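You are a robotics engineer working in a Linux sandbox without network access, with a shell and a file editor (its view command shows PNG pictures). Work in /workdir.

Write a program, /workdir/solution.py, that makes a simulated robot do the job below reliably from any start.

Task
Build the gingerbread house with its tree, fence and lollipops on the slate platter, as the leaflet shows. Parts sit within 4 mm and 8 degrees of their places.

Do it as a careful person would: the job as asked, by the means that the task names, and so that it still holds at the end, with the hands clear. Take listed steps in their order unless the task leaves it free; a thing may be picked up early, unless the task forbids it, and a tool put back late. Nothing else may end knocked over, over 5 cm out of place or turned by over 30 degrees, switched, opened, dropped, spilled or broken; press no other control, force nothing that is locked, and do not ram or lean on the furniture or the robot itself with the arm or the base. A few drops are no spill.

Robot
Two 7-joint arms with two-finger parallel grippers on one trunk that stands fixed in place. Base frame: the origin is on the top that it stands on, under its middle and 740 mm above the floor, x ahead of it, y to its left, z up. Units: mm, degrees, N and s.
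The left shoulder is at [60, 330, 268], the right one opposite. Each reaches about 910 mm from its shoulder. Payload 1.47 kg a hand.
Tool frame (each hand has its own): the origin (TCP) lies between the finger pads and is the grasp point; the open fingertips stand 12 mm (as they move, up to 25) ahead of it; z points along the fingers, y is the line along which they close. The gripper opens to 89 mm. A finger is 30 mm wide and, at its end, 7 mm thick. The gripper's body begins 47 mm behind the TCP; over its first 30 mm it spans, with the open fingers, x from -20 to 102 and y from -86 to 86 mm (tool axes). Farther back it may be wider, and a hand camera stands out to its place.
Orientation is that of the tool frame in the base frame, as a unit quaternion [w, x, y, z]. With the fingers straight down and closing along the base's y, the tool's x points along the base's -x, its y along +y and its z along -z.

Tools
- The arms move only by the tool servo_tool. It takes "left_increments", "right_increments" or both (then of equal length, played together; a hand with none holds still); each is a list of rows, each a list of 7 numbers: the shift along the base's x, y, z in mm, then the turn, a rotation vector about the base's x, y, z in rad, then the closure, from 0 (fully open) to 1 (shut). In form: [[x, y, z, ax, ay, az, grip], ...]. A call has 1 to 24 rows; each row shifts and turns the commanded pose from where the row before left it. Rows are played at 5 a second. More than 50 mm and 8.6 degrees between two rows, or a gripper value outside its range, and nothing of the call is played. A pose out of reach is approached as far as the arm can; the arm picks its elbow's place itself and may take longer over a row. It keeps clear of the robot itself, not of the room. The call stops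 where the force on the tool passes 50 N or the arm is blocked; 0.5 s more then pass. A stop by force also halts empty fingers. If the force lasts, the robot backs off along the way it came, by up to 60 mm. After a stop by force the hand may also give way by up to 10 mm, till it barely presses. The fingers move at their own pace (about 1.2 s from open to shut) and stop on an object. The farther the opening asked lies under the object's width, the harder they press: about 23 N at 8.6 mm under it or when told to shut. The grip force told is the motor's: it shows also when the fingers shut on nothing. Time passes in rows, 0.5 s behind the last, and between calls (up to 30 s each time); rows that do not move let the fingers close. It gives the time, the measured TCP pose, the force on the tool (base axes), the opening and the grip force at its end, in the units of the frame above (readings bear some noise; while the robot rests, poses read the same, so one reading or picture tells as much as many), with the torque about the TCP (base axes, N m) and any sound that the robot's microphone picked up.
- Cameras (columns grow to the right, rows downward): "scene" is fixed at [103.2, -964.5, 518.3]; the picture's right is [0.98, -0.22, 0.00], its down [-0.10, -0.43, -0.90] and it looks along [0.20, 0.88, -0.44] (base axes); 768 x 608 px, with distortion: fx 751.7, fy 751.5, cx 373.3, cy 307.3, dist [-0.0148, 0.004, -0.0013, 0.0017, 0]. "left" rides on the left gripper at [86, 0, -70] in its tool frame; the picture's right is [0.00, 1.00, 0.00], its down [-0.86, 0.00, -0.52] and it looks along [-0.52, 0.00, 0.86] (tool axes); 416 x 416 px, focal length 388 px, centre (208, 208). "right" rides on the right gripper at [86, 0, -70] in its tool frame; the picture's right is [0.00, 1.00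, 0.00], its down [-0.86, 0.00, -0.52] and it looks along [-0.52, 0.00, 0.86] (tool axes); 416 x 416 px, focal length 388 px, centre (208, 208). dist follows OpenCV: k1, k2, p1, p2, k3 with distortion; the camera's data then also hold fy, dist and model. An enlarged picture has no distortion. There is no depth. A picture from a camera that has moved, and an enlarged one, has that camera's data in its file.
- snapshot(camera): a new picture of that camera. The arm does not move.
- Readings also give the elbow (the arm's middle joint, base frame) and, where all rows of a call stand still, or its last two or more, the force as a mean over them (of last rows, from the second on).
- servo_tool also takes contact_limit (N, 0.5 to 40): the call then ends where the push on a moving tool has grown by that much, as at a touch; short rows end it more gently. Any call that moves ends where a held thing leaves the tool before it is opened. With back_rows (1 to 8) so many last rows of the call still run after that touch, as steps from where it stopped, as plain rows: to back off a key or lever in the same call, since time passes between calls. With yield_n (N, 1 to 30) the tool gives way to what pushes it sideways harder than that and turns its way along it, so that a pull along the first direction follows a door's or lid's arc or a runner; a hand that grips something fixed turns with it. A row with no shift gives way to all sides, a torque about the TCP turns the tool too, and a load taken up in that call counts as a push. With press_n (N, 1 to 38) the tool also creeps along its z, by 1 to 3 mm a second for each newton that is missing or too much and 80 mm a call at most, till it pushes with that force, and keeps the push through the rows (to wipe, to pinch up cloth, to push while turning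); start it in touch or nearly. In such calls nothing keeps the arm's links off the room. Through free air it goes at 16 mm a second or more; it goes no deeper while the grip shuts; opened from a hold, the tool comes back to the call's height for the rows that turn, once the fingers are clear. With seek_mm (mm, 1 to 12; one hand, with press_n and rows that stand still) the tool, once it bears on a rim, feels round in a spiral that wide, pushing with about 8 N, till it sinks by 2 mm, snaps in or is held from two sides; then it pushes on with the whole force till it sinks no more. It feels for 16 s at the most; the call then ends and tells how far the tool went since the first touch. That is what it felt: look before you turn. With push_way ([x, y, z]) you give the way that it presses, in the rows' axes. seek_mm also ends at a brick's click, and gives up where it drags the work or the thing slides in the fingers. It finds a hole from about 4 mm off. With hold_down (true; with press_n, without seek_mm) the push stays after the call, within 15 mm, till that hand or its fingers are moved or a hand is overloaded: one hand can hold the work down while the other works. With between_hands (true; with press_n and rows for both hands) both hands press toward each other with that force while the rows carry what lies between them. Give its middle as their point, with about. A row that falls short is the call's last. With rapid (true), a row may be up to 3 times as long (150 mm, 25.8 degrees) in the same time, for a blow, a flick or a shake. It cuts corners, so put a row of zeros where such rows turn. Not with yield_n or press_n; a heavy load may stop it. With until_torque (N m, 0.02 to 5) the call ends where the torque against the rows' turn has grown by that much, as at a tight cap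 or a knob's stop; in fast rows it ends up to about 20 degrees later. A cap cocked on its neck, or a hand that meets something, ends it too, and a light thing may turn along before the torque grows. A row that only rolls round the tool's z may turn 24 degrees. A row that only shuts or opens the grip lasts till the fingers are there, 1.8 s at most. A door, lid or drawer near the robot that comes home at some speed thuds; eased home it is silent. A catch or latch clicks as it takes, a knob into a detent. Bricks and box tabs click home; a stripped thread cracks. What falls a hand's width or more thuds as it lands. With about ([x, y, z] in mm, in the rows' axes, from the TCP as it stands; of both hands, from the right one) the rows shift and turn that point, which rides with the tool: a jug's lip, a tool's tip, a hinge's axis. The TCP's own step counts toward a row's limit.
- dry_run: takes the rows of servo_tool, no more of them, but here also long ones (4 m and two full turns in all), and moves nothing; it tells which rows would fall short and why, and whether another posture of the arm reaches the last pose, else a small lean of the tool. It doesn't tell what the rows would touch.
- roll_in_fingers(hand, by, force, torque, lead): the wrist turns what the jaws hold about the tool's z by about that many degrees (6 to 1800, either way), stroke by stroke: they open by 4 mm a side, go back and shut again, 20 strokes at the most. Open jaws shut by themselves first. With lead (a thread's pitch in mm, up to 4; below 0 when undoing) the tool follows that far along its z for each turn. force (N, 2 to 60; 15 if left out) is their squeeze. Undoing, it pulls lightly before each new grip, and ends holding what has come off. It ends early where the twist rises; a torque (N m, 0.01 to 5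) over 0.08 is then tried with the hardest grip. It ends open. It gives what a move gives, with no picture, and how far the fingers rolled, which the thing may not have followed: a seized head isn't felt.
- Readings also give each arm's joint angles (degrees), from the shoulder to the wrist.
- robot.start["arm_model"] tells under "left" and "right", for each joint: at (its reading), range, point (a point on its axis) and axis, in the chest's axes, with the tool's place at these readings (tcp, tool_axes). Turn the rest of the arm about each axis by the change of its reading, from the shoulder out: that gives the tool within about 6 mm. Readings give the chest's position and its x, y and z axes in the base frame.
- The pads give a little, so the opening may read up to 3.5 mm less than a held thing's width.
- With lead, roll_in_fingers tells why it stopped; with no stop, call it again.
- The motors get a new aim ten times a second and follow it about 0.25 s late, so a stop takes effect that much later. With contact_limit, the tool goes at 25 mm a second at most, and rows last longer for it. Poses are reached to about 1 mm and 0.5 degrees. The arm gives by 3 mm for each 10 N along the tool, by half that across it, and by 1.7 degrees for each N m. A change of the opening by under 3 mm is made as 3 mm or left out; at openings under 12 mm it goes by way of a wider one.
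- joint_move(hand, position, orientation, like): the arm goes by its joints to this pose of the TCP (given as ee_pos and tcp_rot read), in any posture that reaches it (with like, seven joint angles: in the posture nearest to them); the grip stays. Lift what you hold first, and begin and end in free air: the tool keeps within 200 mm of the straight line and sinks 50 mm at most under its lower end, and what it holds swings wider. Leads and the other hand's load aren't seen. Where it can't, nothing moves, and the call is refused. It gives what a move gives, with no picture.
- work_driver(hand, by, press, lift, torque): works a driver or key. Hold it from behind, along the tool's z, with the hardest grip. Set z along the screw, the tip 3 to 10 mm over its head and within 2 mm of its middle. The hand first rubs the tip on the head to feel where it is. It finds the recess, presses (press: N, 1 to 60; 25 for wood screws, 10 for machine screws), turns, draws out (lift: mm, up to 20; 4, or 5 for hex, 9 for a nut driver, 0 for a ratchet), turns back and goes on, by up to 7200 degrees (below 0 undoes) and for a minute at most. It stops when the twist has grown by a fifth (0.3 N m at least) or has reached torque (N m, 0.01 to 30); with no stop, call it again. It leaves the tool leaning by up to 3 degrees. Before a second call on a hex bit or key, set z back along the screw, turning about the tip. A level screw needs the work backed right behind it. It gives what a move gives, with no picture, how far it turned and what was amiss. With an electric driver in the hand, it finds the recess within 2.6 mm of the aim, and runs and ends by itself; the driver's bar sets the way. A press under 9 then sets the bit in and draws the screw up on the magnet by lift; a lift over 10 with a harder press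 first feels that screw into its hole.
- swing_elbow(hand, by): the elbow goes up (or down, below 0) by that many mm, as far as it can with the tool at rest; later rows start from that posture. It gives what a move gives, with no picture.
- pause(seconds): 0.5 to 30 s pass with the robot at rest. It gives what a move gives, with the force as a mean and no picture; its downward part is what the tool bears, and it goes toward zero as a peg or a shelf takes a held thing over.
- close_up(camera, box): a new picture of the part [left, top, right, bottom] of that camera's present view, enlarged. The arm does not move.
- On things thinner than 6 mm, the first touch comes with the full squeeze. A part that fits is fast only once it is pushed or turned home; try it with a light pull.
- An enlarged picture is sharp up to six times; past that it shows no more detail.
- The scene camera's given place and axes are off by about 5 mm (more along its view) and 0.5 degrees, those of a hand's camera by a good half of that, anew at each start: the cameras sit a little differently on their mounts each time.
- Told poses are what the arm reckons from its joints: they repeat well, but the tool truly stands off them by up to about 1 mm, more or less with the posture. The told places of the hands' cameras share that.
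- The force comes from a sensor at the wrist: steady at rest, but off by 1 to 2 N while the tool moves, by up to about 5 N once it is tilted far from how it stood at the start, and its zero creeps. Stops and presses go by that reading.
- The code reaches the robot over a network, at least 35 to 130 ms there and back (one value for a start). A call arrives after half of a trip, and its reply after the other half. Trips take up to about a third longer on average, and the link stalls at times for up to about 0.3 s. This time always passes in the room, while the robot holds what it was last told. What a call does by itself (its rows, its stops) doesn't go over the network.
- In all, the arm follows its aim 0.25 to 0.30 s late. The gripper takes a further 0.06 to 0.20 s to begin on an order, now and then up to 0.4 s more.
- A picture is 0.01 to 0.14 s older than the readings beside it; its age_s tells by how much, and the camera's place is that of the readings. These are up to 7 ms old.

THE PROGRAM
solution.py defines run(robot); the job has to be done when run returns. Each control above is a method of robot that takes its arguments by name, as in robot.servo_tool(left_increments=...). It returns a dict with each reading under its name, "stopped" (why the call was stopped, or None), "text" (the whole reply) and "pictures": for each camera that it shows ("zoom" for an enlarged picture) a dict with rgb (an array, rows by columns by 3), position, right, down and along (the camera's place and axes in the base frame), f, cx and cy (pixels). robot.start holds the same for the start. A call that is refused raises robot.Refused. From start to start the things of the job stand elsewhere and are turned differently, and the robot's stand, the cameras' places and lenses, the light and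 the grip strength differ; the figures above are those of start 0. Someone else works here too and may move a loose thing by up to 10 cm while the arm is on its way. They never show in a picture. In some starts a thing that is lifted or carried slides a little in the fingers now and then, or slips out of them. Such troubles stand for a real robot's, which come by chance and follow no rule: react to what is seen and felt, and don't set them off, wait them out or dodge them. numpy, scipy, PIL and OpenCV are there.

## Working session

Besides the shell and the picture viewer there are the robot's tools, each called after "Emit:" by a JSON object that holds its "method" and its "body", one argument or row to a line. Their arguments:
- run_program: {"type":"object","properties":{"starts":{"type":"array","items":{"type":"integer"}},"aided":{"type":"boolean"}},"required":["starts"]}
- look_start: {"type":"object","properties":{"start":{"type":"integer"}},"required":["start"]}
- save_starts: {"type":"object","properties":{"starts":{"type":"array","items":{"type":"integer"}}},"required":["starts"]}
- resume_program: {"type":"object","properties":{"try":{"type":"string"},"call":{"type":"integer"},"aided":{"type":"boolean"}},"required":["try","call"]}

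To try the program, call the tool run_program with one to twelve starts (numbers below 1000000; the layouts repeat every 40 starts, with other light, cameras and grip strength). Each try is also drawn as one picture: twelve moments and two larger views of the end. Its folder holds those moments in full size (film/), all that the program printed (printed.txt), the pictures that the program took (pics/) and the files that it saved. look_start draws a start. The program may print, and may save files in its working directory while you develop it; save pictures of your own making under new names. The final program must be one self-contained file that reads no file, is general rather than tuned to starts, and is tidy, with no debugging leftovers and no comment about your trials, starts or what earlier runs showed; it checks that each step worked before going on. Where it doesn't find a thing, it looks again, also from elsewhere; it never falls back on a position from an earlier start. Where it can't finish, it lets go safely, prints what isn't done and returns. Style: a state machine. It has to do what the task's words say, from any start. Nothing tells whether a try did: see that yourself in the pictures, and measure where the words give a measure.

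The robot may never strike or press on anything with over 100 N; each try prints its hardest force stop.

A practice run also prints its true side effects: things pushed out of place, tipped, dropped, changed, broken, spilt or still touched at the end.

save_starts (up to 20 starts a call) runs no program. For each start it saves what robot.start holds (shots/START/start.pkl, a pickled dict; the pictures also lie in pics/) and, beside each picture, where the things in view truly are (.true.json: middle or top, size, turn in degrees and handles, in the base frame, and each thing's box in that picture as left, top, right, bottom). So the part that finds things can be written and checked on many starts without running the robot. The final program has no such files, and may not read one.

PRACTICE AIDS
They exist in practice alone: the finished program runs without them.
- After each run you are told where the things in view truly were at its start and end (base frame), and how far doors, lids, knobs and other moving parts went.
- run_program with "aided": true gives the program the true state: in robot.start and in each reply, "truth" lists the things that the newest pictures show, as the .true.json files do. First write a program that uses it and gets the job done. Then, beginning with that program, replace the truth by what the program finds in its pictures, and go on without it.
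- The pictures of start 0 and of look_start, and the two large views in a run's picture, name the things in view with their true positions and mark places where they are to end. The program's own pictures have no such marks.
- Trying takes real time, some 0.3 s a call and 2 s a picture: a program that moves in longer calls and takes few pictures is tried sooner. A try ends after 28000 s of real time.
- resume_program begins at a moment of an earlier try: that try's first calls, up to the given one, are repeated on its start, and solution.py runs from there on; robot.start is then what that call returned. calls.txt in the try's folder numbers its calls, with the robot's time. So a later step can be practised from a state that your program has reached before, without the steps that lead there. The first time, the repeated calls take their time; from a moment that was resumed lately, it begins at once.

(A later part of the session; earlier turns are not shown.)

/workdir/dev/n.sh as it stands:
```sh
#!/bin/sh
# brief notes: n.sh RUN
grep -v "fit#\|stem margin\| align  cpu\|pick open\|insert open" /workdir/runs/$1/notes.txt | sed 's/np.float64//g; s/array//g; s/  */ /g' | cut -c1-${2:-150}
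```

```bash
cd /workdir/dev; cat vf.py | head -40; python3 vf.py 039_start10 1 4 10 14 16; cat src/08_find.py
```

```text
from lib import *
# vf.py RUN SCALE COLS fit numbers...
D=load(sys.argv[1]); rig=mkrig(D); ims=[]
for n in map(int,sys.argv[4:]):
    F=D['fits'][n]; T=[Thing(k,p) for k,p in F['things']]
    for i,p in zip(F['views'],F['poses']):
        v=mkview(D,i,rig); v.pose=p
        ims.append(draw(v,T[:F["n"]],T,float(sys.argv[2]),'#%d %d %s'%(n,i,v.name)))
sheet(ims,int(sys.argv[3]))
# ----------------------------------------------------------------------------- finding things

TABLE = ((-20, -720), (680, 420))
FLAT = turn(X, 90)
LEAFLET_LEAN = 36.0


class Pattern:
    """A thing in one stance, with what rides on it, to be sought at any spot and heading.

    members: (kind, pose) pairs, the thing first; mark: a point of it that shows the colour;
    width: how coarsely its outline is probed; circle: after how many degrees it repeats.
    """

    def __init__(self, members, colour, mark, width=3.0, circle=360, doubt=RESTING):
        self.members, self.colour, self.width, self.doubt = members, colour, width, doubt
        self.mark = np.array(mark, float)
        probes = {}
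        for kind, pose in members:
            for shade, edges in MODELS[kind].edges.items():
                points, normals = outline(edges, pose, 1e5 * (pose[:3, 1] if shade == "biscuit" else Z))
                depth = 2.2 if shade == "white" else width
                pairs = np.stack([points - depth * normals, points + width * normals], axis=1)
                probes[shade] = [*probes.get(shade, []), *(pairs - self.mark * (X + Y))]
        self.probes = {shade: np.array(pairs)[np.linspace(0, len(pairs) - 1, 60).astype(int)]
                       for shade, pairs in probes.items() if shade != "icing"}
        radius = max(np.linalg.norm(pairs[..., :2], axis=-1).max() for pairs in self.probes.values())
        self.headings = np.linspace(0, circle, int(np.radians(circle) * radius / (1.6 * width)), endpoint=False)

    def pose(self, spot, degrees):
        return shift(*spot) @ turn(Z, degrees) @ shift(*-self.mark[:2]) @ self.members[0][1]

    def settle(self, views, pose, known):
        """The match and the members, fitted from a first guess at the thing's pose."""
        things = [Thing(self.members[0][0], pose)]
        things += [Thing(kind, pose @ place, things[0]) for kind, place in self.members[1:]]
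        views = [view for view in views if view.frames(view.project(pose[:3, 3]), -120)]
        play = ARM_PLAY if all(view.arm.calibrated for view in views) else MOUNT_PLAY
        match = Fit(views, {things[0]: self.doubt}, known + things, 1.7 * self.width, play).match[things[0]]
        if len(things) > 1:
            fit = Fit(views, dict.fromkeys(things[1:], Doubt((1, 1, 0.2), 0.3)), known + things, 2.0, play)
            match = (match + np.mean(list(fit.match.values()))) / 2
        return match, things


def shades_at(view, points):
    """The shades that a view shows at points, and which of the points it frames."""
    pixels = view.project(points)
    column, row = np.moveaxis(np.clip(pixels + 0.5, 0, PICTURE_SIZE - 1).astype(int), -1, 0)
    return view.shades[:, row, column], view.frames(pixels)


def marked_spots(views, pattern, region, known):
    """The spots of a grid that show the pattern's colour where no known thing accounts for it."""
    grid = np.mgrid[tuple(slice(low, high, pattern.width) for low, high in zip(*region))].reshape(2, -1).T
    points = np.column_stack([grid, np.full(len(grid), pattern.mark[2])])
    votes, chances = np.zeros((2, len(grid)))
    for view in views:
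        shade, framed = shades_at(view, points)
        shown = framed & (boundary(pattern.colour, shade, view.table) > 0.3)
        marks, eye = np.flatnonzero(shown), view.pose[:3, 3]
        alike = [thing for thing in known if pattern.colour in thing.model.edges or thing.kind == "leaflet"]
        taken = strikes(np.tile(eye, (len(marks), 1)), unit(points[marks] - eye), np.full(len(marks), 2e3), alike)
        votes[marks[~taken]] += 1
        chances += framed
    return grid[(votes > 0) & (votes >= chances / 3)]


def guesses(views, pattern, region, known, count):
    """The likeliest distinct (score, pose) guesses for a pattern."""
    spots = marked_spots(views, pattern, region, known)
    spot, turning = np.divmod(np.arange(len(spots) * len(pattern.headings)), len(pattern.headings))
    turns = spin(Z, np.radians(pattern.headings))
    for stride, kept in ((12, 20000), (5, 2500), (1, 2500)):
        scores = np.zeros(len(spot))
        for colour, pairs in pattern.probes.items():
            turned = np.einsum("hij,pkj->hpki", turns, pairs[::stride]).astype(np.float32)
            total, framed = np.zeros((2, len(spot)))
            for view in views:
                rows = np.flatnonzero(view.frames(view.project(np.insert(spots, 2, 0, axis=1)), -60)[spot])
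                for part in np.array_split(rows, len(rows) // 20000 + 1):
                    shade, seen = shades_at(view, turned[turning[part]] + np.insert(spots[spot[part]], 2, 0, axis=1)[:, None, None])
                    inner, outer, seen = shade[..., 0], shade[..., 1], seen.all(-1)
                    total[part] += (seen * (boundary(colour, inner, outer) + boundary(colour, inner, view.table))).mean(1)
                    framed[part] += seen.mean(1)
            scores += total / (2 * framed + 0.5) / len(pattern.probes)
        best = np.argsort(-scores)[:kept]
        spot, turning, scores = spot[best], turning[best], scores[best]
    found = []
    while len(spot) and len(found) < count:
        found.append((scores[0], pattern.pose(spots[spot[0]], pattern.headings[turning[0]])))
        apart = np.linalg.norm(spots[spot] - spots[spot[0]], axis=1) > 4 * pattern.width
        apart |= np.cos(np.radians(pattern.headings[turning] - pattern.headings[turning[0]])) < 0.95
        spot, turning, scores = spot[apart], turning[apart], scores[apart]
    return found


def find(views, patterns, known, region=TABLE, tries=4):
    """The things of the pattern that fits the views best, or None."""
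    options = [(score, pattern, pose) for pattern in patterns
               for score, pose in guesses(views, pattern, region, known, tries)]
    options.sort(key=lambda option: -option[0])
    fitted = [pattern.settle(views, pose, known) for _, pattern, pose in options[:tries]]
    return max([(GOOD_MATCH, None), *fitted], key=lambda result: result[0])[1]


def platter_pattern():
    return Pattern([("platter", np.eye(4))], "slate", (0, -35, SLATE_TOP), 8.0)


def leaflet_pattern():
    """The leaflet, facing the robot to within 40 degrees."""
    return Pattern([("leaflet", turn(Z, -40) @ turn(Y, LEAFLET_LEAN))], "paper", (5, -4, 10), 8.0, circle=80)


def rack_pattern(kind, riders):
    return Pattern([(kind, np.eye(4)), *riders], "wood", (0, 0, RACK_FLOOR), 4.0)


def lying(kind):
    """The pose of a part that lies on the table."""
    if kind == "candy stick":
        return shift(z=6) @ turn(Y, 90)
    if kind == "lollipop":
        return shift(z=BALL_RADIUS) @ turn(Y, 80)
    return shift(z=Biscuit.HALF_THICKNESS) @ FLAT


def lying_pattern(kind, support=0.0):
    """A part as it lies on a level support of this height."""
    members = [(kind, shift(z=support) @ lying(kind))]
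    if kind == "roof":
        return Pattern(members, "gumdrop", (0, 0, support + 14), circle=180)
    if kind == "candy stick":
        return Pattern(members, "candy", (8, 0, support + 10), 2.5)
    if kind == "lollipop":
        return Pattern(members, "candy", (0, 0, support + BALL_RADIUS), 2.5, doubt=Doubt((8, 8, 0.5), (4, 4, 10)))
    return Pattern(members, "biscuit", (15, -12, support + 6))



# ----------------------------------------------------------------------------- finding fallen parts


class Stains:
    """Where the views show a part's colour that no known thing accounts for."""

    CELL = 4

    def __init__(self, views, kind, known):
        self.views, self.maps = views, []
        self.colour = "biscuit" if "biscuit" in MODELS[kind].edges else "candy"
        screens = [thing for thing in known if thing.kind in KIT or thing.kind == "trunk"]
        leaflets = [thing for thing in known if thing.kind == "leaflet"]
        cells = PICTURE_SIZE // self.CELL
        pixels = (np.mgrid[:cells, :cells].T.reshape(-1, 2) + 0.5) * self.CELL - 0.5
        icing = cv2.getStructuringElement(cv2.MORPH_ELLIPSE, (11, 11) if self.colour == "biscuit" else (3, 3))
        for view in views:
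            eye, rays = view.pose[:3, 3], apply(view.pose, 800 * np.insert((pixels - view.centre) / view.f, 2, 1, axis=1))
            taken, printed = (cv2.resize(cv2.dilate(mask.reshape(cells, cells).astype(np.uint8), np.ones((3, 3))),
                                         (PICTURE_SIZE, PICTURE_SIZE), interpolation=cv2.INTER_NEAREST)
                              for mask in (hidden(eye, rays, screens + view.fingers, view.robot),
                                           hidden(eye, rays, leaflets, view.robot)))
            stained = boundary(self.colour, view.shades, view.table).astype(np.float32)
            stained = cv2.morphologyEx(cv2.medianBlur(stained, 3), cv2.MORPH_CLOSE, icing)
            self.maps.append(cv2.GaussianBlur(np.where(taken, 0.3 * stained - 0.3, (2 - 0.6 * printed) * stained - 1), (0, 0), 1.0))

    def votes(self, points, normals=None):
        """For each point, the mean over the views that frame it: from 1, stained, to -1, surely not.

        Given the normals of rows of points in a plane, a view counts less the more edge-on it sees them.
        """
        total, count = np.zeros((2, *points.shape[:-1]), np.float32)
        for view, stains in zip(self.views, self.maps):
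            pixels = view.project(points)
            column, row = np.moveaxis(np.clip(pixels + 0.5, 0, PICTURE_SIZE - 1).astype(int), -1, 0)
            framed = view.frames(pixels)
            facing = 1 if normals is None else 0.2 + np.abs(dot(normals, unit(points[:, 0] - view.pose[:3, 3])))[:, None]
            total += facing * framed * stains[row, column]
            count += framed
        return total / (count + 0.3)

    def seeds(self, region, height):
        """The points of a region, up to a height, where the part may be."""
        grid = np.mgrid[(*(slice(low, high, 5.0) for low, high in zip(*region)), slice(4, height, 5.0))]
        points = grid.reshape(3, -1).T
        return points[self.votes(points) > 0.3]


def breed_poses(stains, model, seeds, count):
    """Distinct poses, evolved from random ones at the seeds, in which a model best fills the stains."""
    random = np.random.default_rng(0)
    body = model.filling(stains.colour, 48)
    middle = body.mean(0)

    def merit(turns, centres):
        points = (body - middle) @ turns.transpose(0, 2, 1) + centres[:, None]
        votes = stains.votes(points, turns[:, :, 1] if stains.colour == "biscuit" else None)
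        return votes.mean(1) + 0.1 * np.minimum(points[..., 2].min(1), 0)

    size = 16000
    tilts = Rotation.from_rotvec(random.normal(size=(size, 3)) * random.choice([0.1, 0.4, 1.5], (size, 1)))
    turns = spin(Z, random.uniform(0, 2 * np.pi, size)) @ tilts.as_matrix() @ spin(X, random.choice([-1, 0, 1], size) * np.pi / 2)
    centres = random.choice(seeds, size) - dot(turns, random.choice(body - middle, size)[:, None]) / 2
    merits = merit(turns, centres)
    for scale, kept in zip(np.geomspace(1, 0.12, 18), np.geomspace(400, 60, 18).astype(int)):
        best = np.argsort(-merits)[:kept]
        steps = scale * random.normal(size=(2, 10, kept, 3)) * np.minimum(np.arange(10), 1)[:, None, None]
        turns = Rotation.from_rotvec(0.2 * steps[0].reshape(-1, 3)).as_matrix() @ np.tile(turns[best], (10, 1, 1))
        centres = (centres[best] + 5 * steps[1]).reshape(-1, 3)
        merits = merit(turns, centres)
        winners = merits.reshape(10, kept).argmax(0) * kept + np.arange(kept)
        turns, centres, merits = turns[winners], centres[winners], merits[winners]
    poses = []
    for i in np.argsort(-merits):
        pose = frame(turns[i], centres[i] - turns[i] @ middle)
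        cloud = apply(pose, body)
        if len(poses) < count and all(model.distance(apply(inverse(other), cloud)).max() > 4 for other in poses):
            poses.append(pose)
    return poses


def lay_flat(views, part, known):
    """Where a part seems to lie on the bare table, fits it as lying exactly so."""
    if "biscuit" not in part.model.edges:
        part.pose = z_along(part.pose[:3, 2], part.pose[:3, 3])
    elif part.pose[2, 1] < 0 and part.kind != "roof":
        part.pose = part.pose @ turn(Z, 180)
    flat = lying(part.kind)
    flat = shift(*part.pose[:2, 3]) @ turn(Z, bearing(part.pose[:3, 2]) - bearing(flat[:3, 2])) @ flat
    distance, angle = gap(flat, part.pose)
    if distance < 3.5 and angle < 4.5:
        part.pose = flat
        Fit(views, {part: RESTING}, known, 3.0)


def find_fallen(views, kind, known, region):
    """A part in whatever pose it came to rest in within a region, or None."""
    stains = Stains(views, kind, known)
    seeds = stains.seeds(region, 130)
    if not len(seeds):
        return None
    best, most = None, GOOD_MATCH
    poses = breed_poses(stains, MODELS[kind], seeds, 8)
    if kind == "roof":
        poses = [pose @ flip for pose in poses[:5] for flip in FLIPS]
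    for pose in poses:
        part = Thing(kind, pose)
        if kind == "lollipop":
            ways = unit(np.random.default_rng(0).normal(size=(3000, 3)))
            aim_stem(views, part, ways[pose[2, 3] + STEM_LENGTH * ways[:, 2] > -4], known)
        for reach in (6.0, 3.0):
            fit = Fit(views, {part: Doubt(4, 6, centre=part.middle)}, known, reach)
        if fit.match[part] > most and fit.seen[part] > 60 and lowest(place_spheres(part.pose, part.model.spheres())) > -3:
            best, most = part, fit.match[part]
    if best is not None:
        lay_flat(views, best, known)
    return best
```

View /workdir/dev/m1.png

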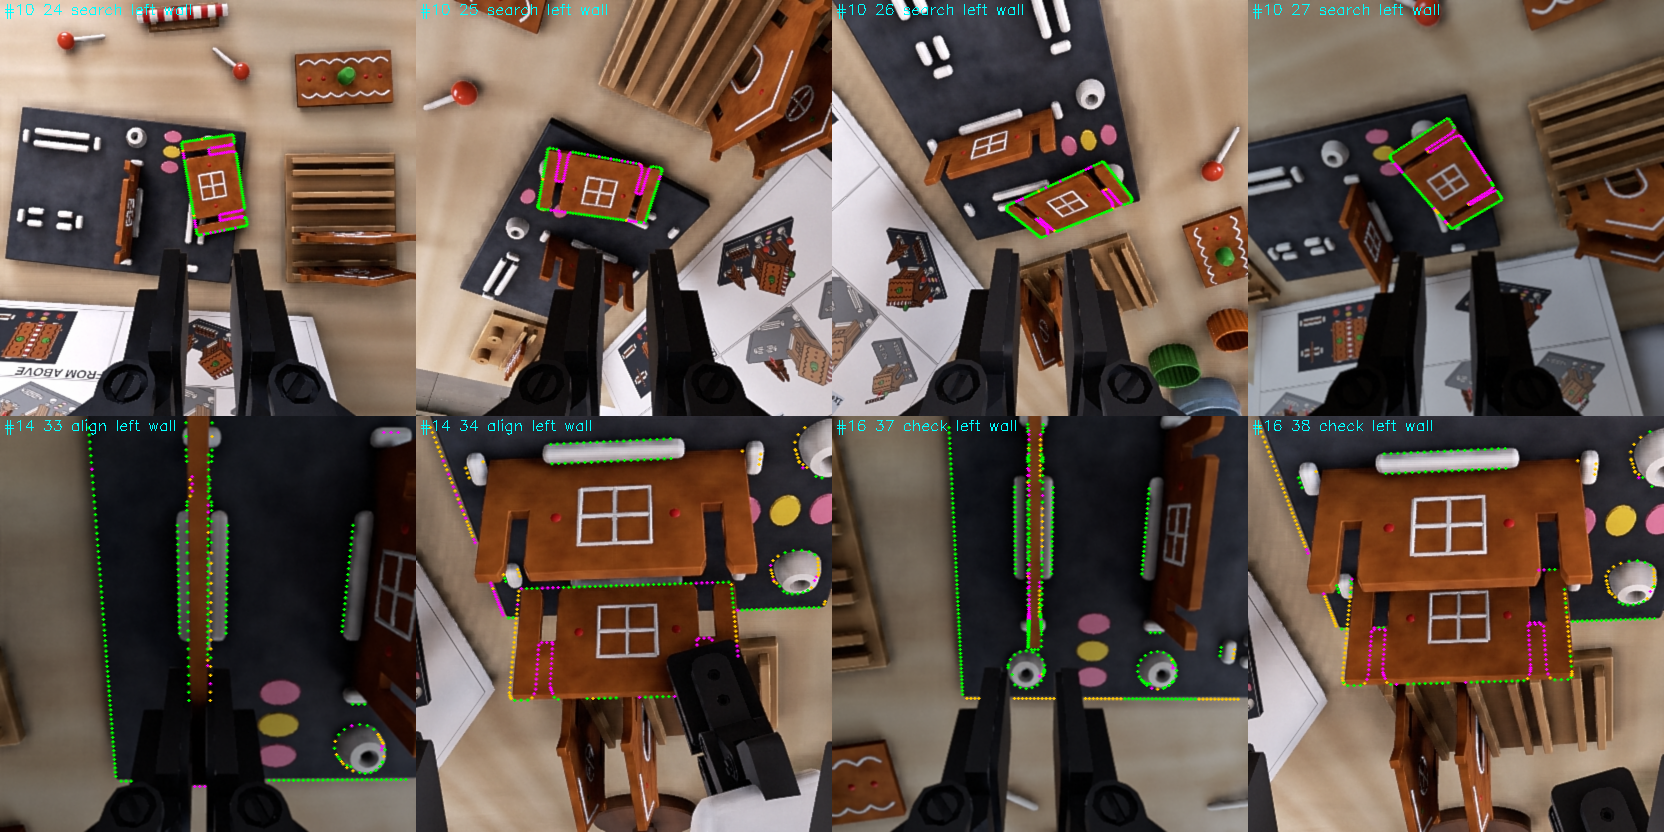

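```bash
cd /workdir/dev; cat src/07_fit.py
```

```text
# ----------------------------------------------------------------------------- fitting models to views


def ramp(value, zero, one):
    return np.clip((value - zero) / (one - zero), 0, 1)


def shades(rgb, cast=(0, 0, 0)):
    """Brightness, redness and yellowness of colours, with the camera's tone curve and colour cast undone."""
    r, g, b = np.moveaxis(np.log((rgb + 6) / (330 - rgb)), -1, 0)
    return np.array([(r + g + b) / 3 - cast[0], r - g - cast[1], g - b - cast[2]])


def boundary(colour, inner, outer):
    """How well two shades, just inside and just outside an outline, suit a thing of this colour."""
    (light, red, yellow), (light_out, red_out, yellow_out) = inner, outer
    lighter, warmer = light - light_out, red + yellow - red_out - yellow_out
    if colour == "biscuit":
        return ramp(red, 0.55, 0.78) * ramp(red - red_out, 0.1, 0.42)
    if colour == "candy":
        return ramp(red - yellow, 0.15, 0.45) * ramp(yellow, -0.3, -0.1) * ramp(red - yellow - red_out + yellow_out, 0.1, 0.4)
    if colour == "wood":
        return ramp(red, 0.2, 0.35) * ramp(red, 1.25, 1.0) * ramp(warmer, 0.05, 0.28)
    if colour == "gumdrop":
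        return ramp(red, -0.2, -0.5) * ramp(red_out - red, 0.12, 0.5)
    if colour == "slate":
        return ramp(red + yellow, 0.55, 0.25) * ramp(-lighter, 0.3, 0.9) * ramp(-warmer, 0.05, 0.25)
    tint = np.abs(red) + np.abs(yellow)
    on_dark = ramp(tint, 0.65, 0.35) * ramp(lighter, 0.2, 0.8)
    on_wood = ramp(tint, 0.65, 0.35) * ramp(-warmer, 0.08, 0.28) * ramp(lighter, -1.5, -0.8)
    shaded = 0.8 * ramp(tint, 0.95, 0.7) * ramp(-lighter, 0.13, 0.4) * ramp(-lighter, 2.6, 1.9)
    return {"icing": on_dark, "paper": on_wood, "white": np.max([on_dark, on_wood, shaded], axis=0)}[colour]


def outline(edges, pose, eye):
    """The points of a model's edges that lie on its outline from an eye, and their outward normals."""
    centres = apply(pose, edges[:, :3])
    across = np.cross(edges[:, 3:6] @ pose[:3, :3].T, unit(eye - centres))
    facing = dot(unit(across), edges[:, 6:9] @ pose[:3, :3].T)
    sharp = np.linalg.norm(across, axis=1) > 0.25
    points, normals = [], []
    for sign in (-1, 1):
        keep = sharp & (sign * facing >= edges[:, 9] - 0.02)
        normals.append(sign * unit(across[keep]))
        points.append(centres[keep] + edges[keep, 10:] * normals[-1])
    return np.vstack(points), np.vstack(normals)


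def open_outline(view, thing, colour, things):
    """The part of a thing's outline that a view shows against something of another colour."""
    eye = view.pose[:3, 3]
    points, normals = outline(thing.model.edges[colour], thing.pose, eye)
    keep = view.frames(view.project(points), 6)
    points, normals = points[keep], normals[keep]
    beside = points + 0.8 * normals
    keep = ~hidden(eye, beside, things + view.fingers, view.robot)
    if colour == "biscuit":
        biscuits = [t for t in things if colour in t.model.edges]
        keep &= ~strikes(beside + 0.7 * normals, unit(beside - eye), np.full(len(points), 500.0), biscuits)
    return points[keep], normals[keep]


def edge_offsets(view, colour, points, normals, reach):
    """How far out along its normal each outline point is really seen, and how surely."""
    pixel = np.median(np.linalg.norm(points - view.pose[:3, 3], axis=1)) / view.f
    step = max(pixel / 2, 0.15)
    count = int(reach / step) + 5
    offsets = step * np.arange(-count, count + 1)
    line = view.colours(points[:, None] + offsets[:, None] * normals[:, None])
    inner, outer = (line[:, :-8] + line[:, 1:-7]) / 2, (line[:, 7:-1] + line[:, 8:]) / 2
    slope = np.maximum(dot(line[:, 5:-3] - line[:, 3:-5], unit(outer - inner)), 0)
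    suits = boundary(colour, shades(inner, view.arm.cast), shades(outer, view.arm.cast))
    peaks = (slope[:, 1:-1] >= slope[:, :-2]) & (slope[:, 1:-1] > slope[:, 2:])
    nearness = np.exp(-0.5 * (offsets[5:-5] / reach) ** 2)
    merit = peaks * suits[:, 1:-1] * slope[:, 1:-1] ** 0.3 * nearness
    rows, best = np.arange(len(points)), merit.argmax(1) + 1
    before, at, after = (slope[rows, best + i] for i in (-1, 0, 1))
    fraction = np.clip(0.5 * (after - before) / np.maximum(2 * at - before - after, 1e-6), -0.5, 0.5)
    return offsets[best + 4] + step * fraction, suits[rows, best] * (merit.max(1) > 0), pixel


def displaced(pose, centre, axes, change):
    """A pose shifted along and turned about axes through a centre."""
    rotation = Rotation.from_rotvec(axes @ change[3:]).as_matrix()
    return frame(rotation @ pose[:3, :3], centre + rotation @ (pose[:3, 3] - centre) + axes @ change[:3])


class Doubt:
    """How far a pose may be off, along and about axes through a centre (by default its origin).

    With colours, only the edges of these colours are to settle it.
    """

    def __init__(self, shifts, turns, axes=np.eye(3), centre=None, colours=None):
        self.axes, self.centre, self.colours = axes, centre, colours
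        self.spread = np.concatenate([np.broadcast_to(shifts, 3), np.radians(np.broadcast_to(turns, 3))])

    def effect(self, points, normals, centre):
        return np.hstack([normals @ self.axes, np.cross(points - centre, normals) @ self.axes])


RESTING = Doubt((8, 8, 0.2), (0.1, 0.1, 6))
FREE = Doubt(8, 12)
ARM_PLAY = Doubt(0.6, 0.1)
NO_PLAY = Doubt(0.01, 0.01)
MOUNT_PLAY = Doubt(2.5, 0.35)
GOOD_MATCH = 0.5
SURE_MATCH = 0.7


class Fit:
    """Moves the doubted things till their outlines meet the edges in the views.

    match: for each, the share of its open outline that met an edge; seen: that outline's point count.
    With calibrate, the cameras' mounts are corrected too.
    """

    def __init__(self, views, doubts, things, reach=6.0, play=ARM_PLAY, calibrate=False):
        self.views, self.doubts, self.play = views, doubts, play
        self.things = [*doubts, *(t for t in things if t not in doubts)]
        self.mounts = {view.arm: view.arm.correction for view in views}
        self.anchors = {thing: (thing.pose, thing.pose[:3, 3] if doubt.centre is None else doubt.centre)
                        for thing, doubt in doubts.items()}
        unknowns = {**doubts, **dict.fromkeys(views, play),
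                    **dict.fromkeys(self.mounts, MOUNT_PLAY if calibrate else NO_PLAY)}
        self.slots = {key: slice(6 * i, 6 * i + 6) for i, key in enumerate(unknowns)}
        self.prior = np.concatenate([doubt.spread for doubt in unknowns.values()]) ** -2.0
        self.change = np.zeros(len(self.prior))
        self.update()
        for span in (reach, reach, 0.6 * reach, 0.4 * reach, 1.5, 1.5):
            self.improve(max(span, 1.5))
        for view in views:
            if calibrate:
                view.arm.correction, view.arm.calibrated = self.mount(view.arm), True
            view.pose = view.told @ view.arm.correction

    def mount(self, arm):
        return self.mounts[arm] @ displaced(np.eye(4), np.zeros(3), np.eye(3), self.change[self.slots[arm]])

    def update(self):
        for thing, (pose, centre) in self.anchors.items():
            thing.pose = displaced(pose, centre, self.doubts[thing].axes, self.change[self.slots[thing]])
        for view in self.views:
            pose = view.told @ self.mount(view.arm)
            view.pose = displaced(pose, pose[:3, 3], np.eye(3), self.change[self.slots[view]])

    def improve(self, reach):
        """One round: finds the edges near the outlines and solves for the changes, robustly."""
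        found = [(np.zeros((0, len(self.prior))), *np.zeros((4, 0)))]
        for view, (number, thing) in itertools.product(self.views, enumerate(self.doubts)):
            for colour in self.doubts[thing].colours or thing.model.edges:
                points, normals = open_outline(view, thing, colour, self.things)
                if len(points):
                    offsets, sureness, pixel = edge_offsets(view, colour, points, normals, reach)
                    eye, effect = view.pose[:3, 3], np.zeros((len(points), len(self.prior)))
                    effect[:, self.slots[thing]] = self.doubts[thing].effect(points, normals, self.anchors[thing][1])
                    effect[:, self.slots[view]] = -self.play.effect(points, normals, eye)
                    effect[:, self.slots[view.arm]] = -Doubt(1, 1, view.pose[:3, :3]).effect(points, normals, eye)
                    found.append((effect, offsets, sureness, np.full(len(points), 0.35 + 0.4 * pixel),
                                  np.full(len(points), number)))
        effect, offsets, sureness, noise, owner = map(np.concatenate, zip(*found))
        step = np.zeros(len(self.prior))
        for tolerance in np.array([1.0, 0.5, 0.3, 0.2]) * reach:
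            misses = (offsets - effect @ step) / np.maximum(noise, tolerance)
            weighted = effect.T * (sureness / (1 + misses ** 2) ** 2 / (2 * noise) ** 2)
            information = weighted @ effect + np.diag(self.prior)
            step = np.linalg.solve(information, weighted @ offsets - self.prior * self.change)
        self.change += step
        self.update()
        met = (sureness > 0.2) & (np.abs(offsets - effect @ step) < 1.5 * noise)
        self.seen = {thing: int((owner == i).sum()) for i, thing in enumerate(self.doubts)}
        self.match = {thing: met[owner == i].sum() / (self.seen[thing] + 3) for i, thing in enumerate(self.doubts)}
        self.poses = {thing: thing.pose for thing in self.doubts}


def best_fit(views, doubts, things, part, guesses):
    """Fits the doubted things from several guesses at the part's pose; the best fit stays."""
    def merit(fit):
        return (fit.match[part] - 0.3) * fit.seen[part]

    before, best = {thing: thing.pose for thing in doubts}, None
    for guess in guesses:
        for thing, pose in {**before, part: guess}.items():
            thing.pose = pose
        fit = Fit(views, doubts, things)
        if best is None or merit(fit) > merit(best) + 3 + 0.15 * abs(merit(best)):
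            best = fit
        if best.match[part] > SURE_MATCH:
            break
    for thing, pose in best.poses.items():
        thing.pose = pose
    return best


def stem_signs(view, points, across):
    """How much the view looks like a lollipop's stem at points: plain, with an edge on either flank."""
    _, red, yellow = shades(view.colours(points), view.arm.cast)
    flanks = []
    for side in (-1, 1):
        inner, outer = (shades(view.colours(points + side * out * across)) for out in (1.75, 2.75))
        flanks.append(ramp(np.linalg.norm((inner - outer).T * (1, 2, 2), axis=-1).T, 0.1, 0.5))
    return ramp(np.abs(red) + np.abs(yellow), 1.15, 0.85) * np.minimum(*flanks) - 0.15


def aim_stem(views, lollipop, ways, things, trust=0.0):
    """Turns a lollipop about its ball till its stem lies the likeliest of the ways.

    Tells how many mm more of the stem the views show that way than any clearly different way.
    The way that it lay before is credited with trust mm.
    """
    ball, others = lollipop.pose[:3, 3], [thing for thing in things if thing is not lollipop]
    stems = ball + ways[:, None] * np.arange(BALL_RADIUS + 2, STEM_LENGTH - 1)[:, None]
    stem = -lollipop.pose[:3, 2]
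    shown = trust * ramp(angle_between(ways, stem), 9, 3)
    for view in views:
        eye = view.pose[:3, 3]
        across = np.cross(ways, unit(eye - ball))
        screens = np.vstack([view.robot, (*ball, BALL_RADIUS)])
        clear = ~hidden(eye, stems.reshape(-1, 3), others + view.fingers, screens).reshape(len(ways), -1)
        signs = clear * view.frames(view.project(stems)) * stem_signs(view, stems, unit(across)[:, None])
        shown += np.linalg.norm(across, axis=1) * signs.sum(1)
    alike = angle_between(ways, ways[np.argmax(shown)]) < 8
    best = unit((alike * np.exp(shown - shown.max())) @ ways)
    lollipop.pose = frame(turn(np.cross(stem, best), angle_between(stem, best))[:3, :3] @ lollipop.pose[:3, :3], ball)
    return shown.max() - shown[~alike].max(initial=0)


def fit_held(views, arm, doubts, things, trust=0.0):
    """Fits what a hand holds, which may have slid and swung between the pads. Tells whether that is sure."""
    part, pads = arm.held, arm.pads()
    axes, centre = pads[:3, :3], pads[:3, 3]
    slips = [np.eye(4), shift(z=7), shift(-7), shift(7)]
    if part.kind == "lollipop":
        doubt = Doubt((3, 1, 4), 0.01, axes, colours=["candy"])
    else:
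        doubt = Doubt((3, 1, 4), (2, 5, 3), axes, centre)
        slips[1:1] = [turn(Y, -10), turn(Y, 10)]
        slips += [turn(Y, side * swing) for swing in (20, 32, 45, 60) for side in (-1, 1)]
    fit = best_fit(views, {**doubts, part: doubt}, things, part, [pads @ slip @ inverse(pads) @ part.pose for slip in slips])
    if min(fit.match.values()) < GOOD_MATCH or part.kind != "lollipop":
        return min(fit.match.values()) >= GOOD_MATCH
    ways = [axes @ turn(Y, swing)[:3, :3] @ unit(side * Y - arm.grip[:3, 2])
            for swing in range(-45, 46) for side in np.linspace(-0.06, 0.06, 7)]
    return aim_stem(views, part, np.array(ways), things, trust) > 6
```

```bash
cd /workdir/dev; sh n.sh 039_start3 170 | tail -48
```

```text
 147 279 == door gable left cost 0.3 width 6 
 159 302 low carry n 20 fall mean 48 max 91 astray 10
 182 333 check misfit 1.4 0.6 cpu 0
 182 333 == left roof right cost 0.5 width 16 
 193 354 low carry n 20 fall mean 50 max 88 astray 14
 212 390 check misfit 1.2 0.7 cpu 0
 212 390 == right roof left cost 2.1 width 16 
 226 423 low carry n 29 fall mean 45 max 87 astray 62
 248 446 check misfit 1.5 0.5 cpu 0
 248 446 == candy stick left cost 0.2 width 12 
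 262 484 low carry n 34 fall mean 70 max 129 astray 57
 283 506 check misfit 1.0 0.5 cpu 0
 283 506 == forked tree right cost 1.1 width 6 
 294 525 low carry n 13 fall mean 42 max 46 astray 3
 316 549 check misfit 0.8 0.5 cpu 0
 316 549 == pointed tree right cost 0.7 width 6 
 330 580 low carry n 28 fall mean 48 max 93 astray 20
 353 614 check misfit 2.0 0.7 cpu 0
 353 614 == fence right cost 0.6 width 6 
 364 637 low carry n 13 fall mean 42 max 43 astray 37
 379 652 PRINT fence: the part did not go home
 390 672 low carry n 6 fall mean 41 max 41 astray 37
 410 692 PRINT fence: the part did not go home
 421 711 low carry n 5 fall mean 41 max 42 astray 35
 442 734 check misfit 0.6 0.6 cpu 0
 442 734 == left lollipop left cost 1.7 width 19 
 454 758 low carry n 15 fall mean 35 max 58 astray 38
 479 789 check misfit 2.7 4.0 TRUE tilt [] cpu 0
 479 789 choose cpu 20
 479 789 == right lollipop left cost 3.2 width 19 RELAY
 479 789 PRINT right lollipop: no free way for the left arm
 479 789 PRINT right lollipop: no free way for the right arm
 479 789 PRINT right lollipop: no free way for the right arm
 479 789 PRINT right lollipop: no free way for the right arm
 479 789 PRINT right lollipop: no free way for the right arm
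 479 789 PRINT right lollipop: no free way for the right arm
 479 789 PRINT right lollipop: no free way for the right arm
 479 789 PRINT right lollipop: no free way for the right arm
 479 789 PRINT right lollipop: no free way for the right arm
 479 789 PRINT right lollipop: no free way for the right arm
 479 789 PRINT right lollipop: no free way for the right arm
 479 789 PRINT right lollipop: no free way for the right arm
 479 789 PRINT right lollipop: no free way for the right arm
 479 789 PRINT right lollipop: no free way for the right arm
 479 789 PRINT leaving: no free way for the right arm
 479 789 PRINT leaving: no free way for the left arm
 479 789 PRINT Not done: right lollipop.
 479 789 finish cpu 13
```

```bash
cd /workdir/dev; cat src/04_scene.py; cat t31.py
```

```text
# ----------------------------------------------------------------------------- the room


class Thing:
    """Something on the table, with the pose it was last seen at. It moves with its base, if it has one."""

    def __init__(self, kind, pose, base=None):
        self.kind, self.model, self.base = kind, MODELS[kind], base
        self.pose = pose
        self.step = None    # the step that it serves, once it is in its place

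    @property
    def pose(self):
        return self.offset if self.base is None else self.base.pose @ self.offset

    @pose.setter
    def pose(self, pose):
        self.offset = pose if self.base is None else inverse(self.base.pose) @ pose

    def ride(self, base):
        pose, self.base = self.pose, base
        self.pose = pose

    @property
    def middle(self):
        return apply(self.pose, (self.model.low + self.model.high) / 2)

    def distance(self, points):
        """Signed distance of points from the thing; from far away, that from its bounds."""
        p = apply(inverse(self.pose), points)
        d = np.linalg.norm(np.maximum(np.maximum(self.model.low - p, p - self.model.high), 0), axis=-1)
        near = d < 90
        if near.any():
            d[near] = self.model.distance(p[near])
        return d


def covered(part, things):
    """Whether a part that is in its place rests on this one."""
    points = apply(part.pose, np.vstack(list(part.model.edges.values()))[:, :3])
    path = np.vstack([points + height * Z for height in (4, 7, 12)])
    return any(thing.distance(path).min() < -1.5 for thing in things if thing.step and thing is not part)


def fingers(tool, opening):
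    return [Thing("finger", tool @ turn(Z, a) @ shift(0, opening / 2, tip_reach(opening))) for a in (0, 180)]


ROOM = {"x": (-150, 700), "y": (-800, 510), "z": (0, 900)}
TRAVEL_MARGIN = 20.0


def room_gap(spheres, things):
    """For each sphere, the gap to the table, the room's bounds and the things."""
    low, high = np.array(list(ROOM.values()), float).T
    centres = spheres[..., :3]
    d = np.minimum(centres - low, high - centres).min(-1)
    for thing in things:
        d = np.minimum(d, thing.distance(centres))
    return d - spheres[..., 3]


def hand_slack(tool, opening, things):
    """How much room the hand has beyond what it needs: little at the fingers, more behind."""
    d = room_gap(place_spheres(tool, hand_spheres(opening)), things)
    return d[:FINGER_SPHERES].min() - 0.3, d[FINGER_SPHERES:].min() - 4


def arm_gap(arm, postures, load, things, others):
    """At each posture, how much room the links have, and the arm beyond what the robot keeps from itself."""
    body, hand = arm.spheres(postures, load)
    links = room_gap(body[:, 2:], things).min(1) - 10
    root = np.concatenate([np.tile(arm.column, (len(postures), 1, 1)), body[:, :4]], axis=1)
    own = np.minimum(sphere_gap(hand, root) - 26, sphere_gap(body[:, 10:], root) - 31)
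    other = np.minimum(sphere_gap(hand, others) - 45, sphere_gap(body, others) - 45)
    return np.min([links, own, other], axis=0)


def plan_reach(arm, tools, opening, things, others):
    """The cost and first posture of a straight run through tool poses, or None."""
    stops = [tools[0]]
    for a, b in zip(tools, tools[1:]):
        count = int(np.ceil(max(gap(a, b)[0] / 25, gap(a, b)[1] / 10, 1)))
        stops += [blend(a, b, (i + 1) / count) for i in range(count)]
    fingers = body = 20.0
    for tool in stops[::-1]:
        slack = hand_slack(tool, opening, things)
        fingers, body = min(fingers, slack[0]), min(body, slack[1])
        if min(fingers, body) < 0:
            return None
    load = hand_spheres(opening)
    options = arm.postures(tools[-1])
    options = options[np.argsort(arm.awkwardness(options))]
    options = options[arm.awkwardness(options) < 9][::4][:40]
    if not len(options):
        return None
    room = arm_gap(arm, options, load, things, others)
    costs = np.where(room < 0, np.inf, arm.reluctance(options) + 2 * np.maximum(1 - room / 20, 0))
    if not np.isfinite(costs.min()):
        return None
    chain = [options[np.argmin(costs)]]
    for tool in stops[-2::-1]:
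        chain.append(arm.follow(chain[-1], tool))
        if chain[-1] is None:
            return None
    chain = np.array(chain)
    if arm_gap(arm, chain, load, things, others).min() < 0:
        return None
    return max(costs.min(), arm.reluctance(chain).max()) + 1.5 * (1 - body / 20), chain[-1]


def plan_route(arm, goal, things, others, detour=0):
    """Postures that lead clear of everything from where the arm is to the goal, or None.

    Each detour above 1 gives another, roundabout route.
    """
    start, load = arm.joints, arm.load()

    def gaps(postures):
        """The room from the things, from the robot itself and from the floor that the hand is to stay over."""
        hand = arm.spheres(postures, load)[1]
        rooms = [room_gap(hand, things).min(1), arm_gap(arm, postures, load, things, others) + 15,
                 TRAVEL_MARGIN + 0.3 * (lowest(hand) - arm.floor)]
        return np.column_stack(rooms), hand[:, 0, :3]

    end_gaps, ends = gaps(np.array([start, goal]))

    def clear(a, b):
        """The margins may shrink toward the route's ends, to what there is."""
        least, tips = gaps(np.linspace(a, b, int(np.abs(b - a).max() / 2.5) + 2))
        allowed = end_gaps - 2 + 0.12 * np.linalg.norm(tips[:, None] - ends, axis=-1)[..., None]
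        return (least >= np.minimum(allowed.min(1), TRAVEL_MARGIN)).all()

    def shortened(route):
        if detour > 1:
            return route[1:]
        kept, i = [], 0
        while i < len(route) - 1:
            i = next(j for j in range(len(route) - 1, i, -1) if j == i + 1 or clear(route[i], route[j]))
            kept.append(route[i])
        return kept

    if end_gaps[1, :2].min() < 0:
        return None
    if detour < 2 and clear(start, goal):
        return [goal]
    tools = [arm.tool_at(q) for q in (start, goal)]
    for height in min(tool[2, 3] for tool in tools) + np.array([25, 50, 75, 100, 135, 180, 240] * (detour < 2)):
        vias = [arm.follow(q, moved(tool, max(height - tool[2, 3], 0) * Z)) for q, tool in zip((start, goal), tools)]
        if all(q is not None for q in vias) and clear(*vias) and clear(start, vias[0]) and clear(vias[1], goal):
            return shortened([start, *vias, goal])
    random = np.random.default_rng(detour)
    trees = [[[start]], [[goal]]]
    for _ in range(150):
        aim = start + (goal - start) * random.uniform() + random.normal(size=7) * (30, 20, 10, 25, 20, 25, 25)
        aim = np.clip(aim - (0, 12, 0, 0, 0, -10, 0), arm.limits[:, 0] + 10, arm.limits[:, 1] - 10)
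        aim[3] = max(aim[3], 45)
        grown = []
        for tree in trees:
            branch = min(tree, key=lambda b: np.linalg.norm((b[-1] - aim)[:6]))
            for share in (1.0, 0.4):
                step = branch[-1] + share * (aim - branch[-1])
                if clear(branch[-1], step):
                    tree.append(branch + [step])
                    grown += [tree[-1]] * (share == 1.0)
                    break
        if len(grown) == 2:
            return shortened(grown[0] + grown[1][-2::-1])
    return None


def plan_low_routes(arm, goal, things, others):
    """Yields clear routes (tool poses) to a posture's tool pose; the lower one keeps the held part, the sooner."""
    load, start, end = arm.load(), arm.tool, arm.tool_at(goal)
    across = np.cross(Z, unit((end - start)[:3, 3] * (X + Y)))
    routes = []
    for bulge, (first, last) in itertools.product((0, -45, 45, -100, 100), ((0, 1), (0.5, 1), (0, 0.5))):
        count = int(max((gap(start, end)[0] + abs(bulge)) / 18, np.abs(goal - arm.joints).max() / (last - first) / 9)) + 3
        shares = np.linspace(0, 1, count)[:, None]
        turned = np.clip((shares - first) / (last - first), 0, 1)
        tools = arm.links(arm.joints + turned * (goal - arm.joints))[6] @ arm.rest
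        tools[:, :3, 3] = (start[:3, 3] + shares * (end - start)[:3, 3] + bulge * np.sin(np.pi * shares) * across) * (X + Y)
        spheres = np.array([place_spheres(tool, load) for tool in tools])
        heights = np.maximum(TRAVEL_MARGIN - lowest(spheres), arm.floor - lowest(spheres[:, FINGER_SPHERES + 8:HAND_SPHERES]))
        blocked = np.arange(count)
        while len(blocked) and heights.max() < 300:
            lack = TRAVEL_MARGIN - 1 - room_gap(spheres[blocked] + heights[blocked, None, None] * (0, 0, 1, 0), things).min(1)
            blocked = blocked[lack > 0]
            heights[blocked] += np.maximum(lack[lack > 0], 5)
        if not len(blocked):
            tools[:, 2, 3] = np.max([heights[np.clip(np.arange(count) + i, 0, count - 1)] for i in (-1, 0, 1)], axis=0)
            falls = tools[:, 2, 3] + lowest(spheres[:, HAND_SPHERES:])
            routes.append((falls.mean() + 0.7 * count, [*tools[1:], end]))
    for _, tools in sorted(routes, key=lambda route: route[0]):
        chain = list(itertools.accumulate(tools, lambda q, tool: q if q is None else arm.follow(q, tool), initial=arm.joints))
        if chain[-1] is not None and arm_gap(arm, np.array(chain[1:]), load, things, others).min() > 0:
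            yield tools
from lib import *
import lib,time
def from_log(run,i):
    D=load(run)
    class R: start=D['start']
    B=Builder(R); l=D['log'][i]; T=B.table; T.things=[Thing(k,p) for k,p,s in l['things']]; T.unseen=[]; T.clutter=l['clutter']
    for t,(k,p,s) in zip(T.things,l['things']):
        t.step=next((x for x in STEPS if x.name==s),None)
    for a in B.rig.arms.values(): a.floor=66
    B.step=next((x for x in STEPS if l['name'].endswith(x.name)),None)
    return B,D
if __name__=='__main__':
    np.set_printoptions(precision=2,suppress=True,linewidth=200)
    B,D=from_log('036_start2',82); T=B.table; rig=B.rig; things=T.obstacles()
    part=[t for t in T.of('roof') if not t.step][0]; print(part.pose)
    for i in (64,74,78,82,86): print(i,[(s,np.round(misfit(Thing(k,p),B.goal(next(x for x in STEPS if x.name=='left wall'))),1)) for k,p,s in D['log'][i]['things'] if k=='wall'])
    opts=loose_grasps(part); print(len(opts),len(edge_grasps(part)))
    for g in edge_grasps(part):
        tool=part.pose@g.tool
        print(round(g.cost,2),round(g.width),tool[:3,3],np.round(hand_slack(tool,g.opening,things),1),[bool(plan_pick(rig,a,part,g,things)) for a in rig.arms.values()])
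```

```bash
cd /workdir/dev; cat src/03_arm.py
```

```text
# ----------------------------------------------------------------------------- the arms

FULL_OPENING = 89.0
TALLEST_THING, TALLEST_CLUTTER = 110.0, 46.0
POINTING_DOWN = turn(Y, 180)
CAMERA_MOUNT = shift(86, 0, -70) @ turn(Y, -31.2) @ turn(Z, 90)


def tip_reach(opening):
    """How far the fingertips stand ahead of the TCP."""
    return np.sqrt(55.0 ** 2 - (opening / 2 - 8.5) ** 2) - 30.05


def hand_spheres(opening):
    """Spheres (x, y, z, radius) in the tool frame that fill the hand; the fingers come first."""
    half, tip = opening / 2, tip_reach(opening)
    rows = []
    for s in (-1, 1):
        rows += [(x, s * (half + 3.5), tip - z, 3.5) for x in (-11.5, -4, 4, 11.5) for z in (3.5, 10.5)]
        rows += [(x, s * (half + 6.5), tip - z, 6.5) for x in (-8.5, 0, 8.5) for z in (18, 28, 38)]
    for s in (-1, 1):
        rows += [(x, s * (half + y), tip - z, 8) for x in (-7, 7) for y, z in ((10, 45), (24, 60))]
        rows += [(0, s * (0.8 * half + 43), -45 - 0.4 * half, 12)]
        rows += [(0, s * 27, -67, 26), (0, s * 22, -100, 31), (0, s * 12, -132, 38)]
    rows += [(0, 0, -67, 26), (0, 0, -170, 43), (0, 0, -210, 43), (0, 0, -250, 45)]
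    rows += [(-46, 0, -103, 25), (62, 0, -107, 10), (93, 0, -82, 23)]
    return np.array(rows, float)


FINGER_SPHERES, HAND_SPHERES = 34, len(hand_spheres(FULL_OPENING))


def place_spheres(pose, spheres):
    return np.column_stack([apply(pose, spheres[:, :3]), spheres[:, 3]])


def lowest(spheres):
    return (spheres[..., 2] - spheres[..., 3]).min(-1)


def sphere_gap(a, b):
    """The least gap between two sets of spheres, for each leading index of a."""
    d = np.linalg.norm(a[..., :, None, :3] - b[..., None, :, :3], axis=-1)
    return (d - a[..., :, None, 3] - b[..., None, :, 3]).min((-1, -2))


class Arm:
    """Kinematics and state of one arm."""

    def __init__(self, start, side):
        model = start["arm_model"][side]
        chest = frame(np.array(start["chest axes"]).T, start["chest position"])
        self.side = side
        self.zero = np.array(model["at"], float)
        self.limits = np.array(model["range"], float)
        self.limits[1, 0] = -75            # the upper arm is not to lean far back
        self.limits[5, 0] = 8              # nor the wrist to straighten and flip over
        self.points = apply(chest, model["point"])
        self.axes = unit(np.array(model["axis"]) @ chest[:3, :3].T)
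        self.rest = chest @ frame(Rotation.from_matrix(np.array(model["tool_axes"]).T).as_matrix(), model["tcp"])
        self.shoulder = self.points[0]
        shoulder, _, top, elbow, wrist = self.points[:5]
        back = self.axes[4] * np.sign(dot(self.axes[4], elbow - wrist))
        self.body = [(1, shoulder + s * 40 * self.axes[1], 54) for s in (-1, 1)]
        self.body += [(2, shoulder + (top - shoulder) * k, 56) for k in (0.25, 0.5, 0.75)]
        self.body += [(2, elbow + s * 35 * self.axes[3], 54) for s in (-1, 1)]
        self.body += [(3, wrist + back * d, r) for d, r in ((310, 52), (240, 50), (170, 46), (100, 46))]
        self.body += [(4, wrist + s * 25 * self.axes[5], 46) for s in (-1, 1)]
        self.column = np.array([(*shoulder[:2], z, 54) for z in range(0, 270, 30)], float)
        self.correction = np.eye(4)        # the true camera in the frame of the told one
        self.calibrated = False
        self.cast = np.zeros(3)            # what the camera and the light add to all shades
        self.closure = 0.0
        self.floor = TALLEST_THING + 20    # the hand travels over this height, where it can
        self.shunned = []                  # postures that led to trouble
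        self.held = None                   # the thing in the fingers
        self.grip = None                   # and its pose in the tool frame
        self.read(start)

    def read(self, reply):
        w, x, y, z = reply[self.side + "_tcp_rot"]
        self.tool = frame(Rotation.from_quat([x, y, z, w]).as_matrix(), reply[self.side + "_ee_pos"])
        self.joints = np.array(reply[self.side + "_joint angles"], float)
        self.opening = float(np.clip(reply[self.side + "_width"], 0, FULL_OPENING))
        self.squeeze = reply[self.side + "_finger_force"]
        if self.held is not None:
            self.held.pose = self.tool @ self.grip

    def hold(self, thing):
        """Notes that a thing is in the fingers, at its present pose."""
        thing.ride(None)
        self.held, self.grip = thing, inverse(self.tool) @ thing.pose

    def pads(self):
        """The tool's axes between the ends of the finger pads."""
        return self.tool @ shift(z=tip_reach(self.opening) - 8)

    def links(self, postures):
        """How each of the seven links is displaced from the model's posture."""
        pose, out = np.tile(np.eye(4), (len(postures), 1, 1)), []
        for i in range(7):
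            step = np.tile(np.eye(4), (len(postures), 1, 1))
            step[:, :3, :3] = spin(self.axes[i], np.radians(postures[:, i] - self.zero[i]))
            step[:, :3, 3] = self.points[i] - step[:, :3, :3] @ self.points[i]
            pose = pose @ step
            out.append(pose)
        return out

    def tool_at(self, posture):
        return self.links(posture[None])[6][0] @ self.rest

    def spheres(self, postures, hand):
        """The links' spheres and the given spheres of the tool frame, at each posture."""
        links = self.links(postures)
        body = np.stack([links[i] @ np.append(p, 1) for i, p, _ in self.body], axis=1)
        body[..., 3] = [r for _, _, r in self.body]
        tools = links[6] @ self.rest
        centres = hand[:, :3] @ tools[:, :3, :3].transpose(0, 2, 1) + tools[:, None, :3, 3]
        radii = np.broadcast_to(hand[:, 3:], (len(postures), len(hand), 1))
        return body, np.concatenate([centres, radii], axis=-1)

    def load(self):
        """The spheres of the hand and of what it holds, in the tool frame."""
        spheres = hand_spheres(self.opening)
        if self.held is None:
            return spheres
        return np.vstack([spheres, place_spheres(self.grip, self.held.model.spheres())])

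    def volume(self, load=np.zeros((0, 4)), posture=None):
        """The spheres of the whole arm, with the given ones of the tool frame."""
        body, hand = self.spheres((self.joints if posture is None else posture)[None], load)
        return np.vstack([self.column, body[0], hand[0]])

    def astray(self, posture):
        """How far any part of the arm is from where it would be in a posture."""
        now, then = (self.volume(hand_spheres(FULL_OPENING), q) for q in (self.joints, posture))
        return np.linalg.norm(now - then, axis=1).max()

    def postures(self, tool):
        """All postures that reach a tool pose, for last-joint angles a degree apart."""
        a, s, w0, e0 = self.axes, self.shoulder, self.points[4], self.points[3]
        last = np.arange(self.limits[6, 0] + 5, self.limits[6, 1] - 4)
        whole = tool @ inverse(self.rest)
        wrist_turn = whole[:3, :3] @ spin(a[6], -np.radians(last - self.zero[6]))
        reach = wrist_turn @ (w0 - self.points[6]) + apply(whole, self.points[6]) - s
        upper, fore = s - e0, w0 - e0
        cosine = (dot(upper, upper) + dot(fore, fore) - dot(reach, reach)) \
            / (2 * np.linalg.norm(upper) * np.linalg.norm(fore))
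        inner = angle_about(a[3], upper, fore)
        bend = np.sign(inner) * np.arccos(np.clip(cosine, -1, 1)) - inner
        elbow_turn = spin(a[3], bend)
        u0, f0 = unit(elbow_turn @ fore - upper), elbow_turn @ a[4]
        u, sixth = unit(reach), wrist_turn @ a[5]
        cone = dot(u0, f0)[:, None]
        across = sixth - dot(sixth, u)[:, None] * u
        share = -cone * dot(sixth, u)[:, None] / np.maximum(np.linalg.norm(across, axis=1, keepdims=True), 1e-9)
        remainder = 1 - cone ** 2 - share ** 2
        possible = (np.abs(cosine) < 0.96) & (remainder[:, 0] > 0)

        def basis(first, second):
            third = unit(np.cross(first, second))
            return np.stack([first, np.cross(third, first), third], axis=-1)

        found = []
        for side, flip in itertools.product((-1, 1), repeat=2):
            f = cone * u + share * unit(across) + side * np.sqrt(np.abs(remainder)) * np.cross(u, unit(across))
            arm_turn = basis(u, f) @ basis(u0, f0).transpose(0, 2, 1)
            third = arm_turn @ a[2]
            second = flip * unit(np.cross(a[0], third))
            first = angle_about(a[0], a[1], second)
            change = [first, angle_about(second, spin(a[0], first) @ a[2], third),
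                      angle_about(third, second, arm_turn @ a[1]), bend,
                      angle_about(f, arm_turn @ elbow_turn @ a[5], sixth),
                      angle_about(sixth, f, wrist_turn @ a[6]) - angle_about(a[5], a[4], a[6])]
            q = np.column_stack([np.degrees(change).T + self.zero[:6], last])
            middle = self.limits.mean(1)
            found.append(((q - middle + 180) % 360 - 180 + middle)[possible])
        q = np.vstack(found)
        return q[((q > self.limits[:, 0] + 3) & (q < self.limits[:, 1] - 3)).all(1)]

    def follow(self, posture, tool):
        """The posture that the arm comes to from this one at a nearby tool pose, or None."""
        for _ in range(12):
            links = np.array(self.links(posture[None]))[:, 0]
            now = links[6] @ self.rest
            error = np.concatenate([(tool - now)[:3, 3] / 300, rotation_vector(now, tool)])
            if np.abs(error).max() < 1e-3:
                return posture if (np.abs(posture - self.limits.mean(1)) < np.ptp(self.limits, axis=1) / 2 - 2).all() else None
            axes = dot(links[:, :3, :3], self.axes[:, None])
            points = dot(links[:, :3, :3], self.points[:, None]) + links[:, :3, 3]
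            effect = np.hstack([np.cross(axes, now[:3, 3] - points) / 300, axes])
            step = effect @ np.linalg.solve(effect.T @ effect + 2e-3 * np.eye(6), error)
            posture = posture + np.degrees(step) * min(1, 0.3 / np.abs(step).max())
        return None

    def awkwardness(self, q):
        """Small for an arm with its elbow up and its joints well within their ranges."""
        spare = np.minimum(q - self.limits[:, 0], self.limits[:, 1] - q)
        spare[:, 3] = np.minimum(2 * spare[:, 3], q[:, 3] - 35)
        return ((np.maximum(25 - spare, 0) / 15) ** 2).sum(1) + (q[:, 2] / 70) ** 2 + (q[:, 4] / 110) ** 2 \
            + (q[:, 1] * np.sin(np.radians(q[:, 2])) / 35) ** 2

    def reluctance(self, q):
        """The cost of postures: their awkwardness, and more near those that led to trouble."""
        return self.awkwardness(q) + sum(4.0 * (np.abs(q - posture).max(1) < 12) for posture in self.shunned)
```

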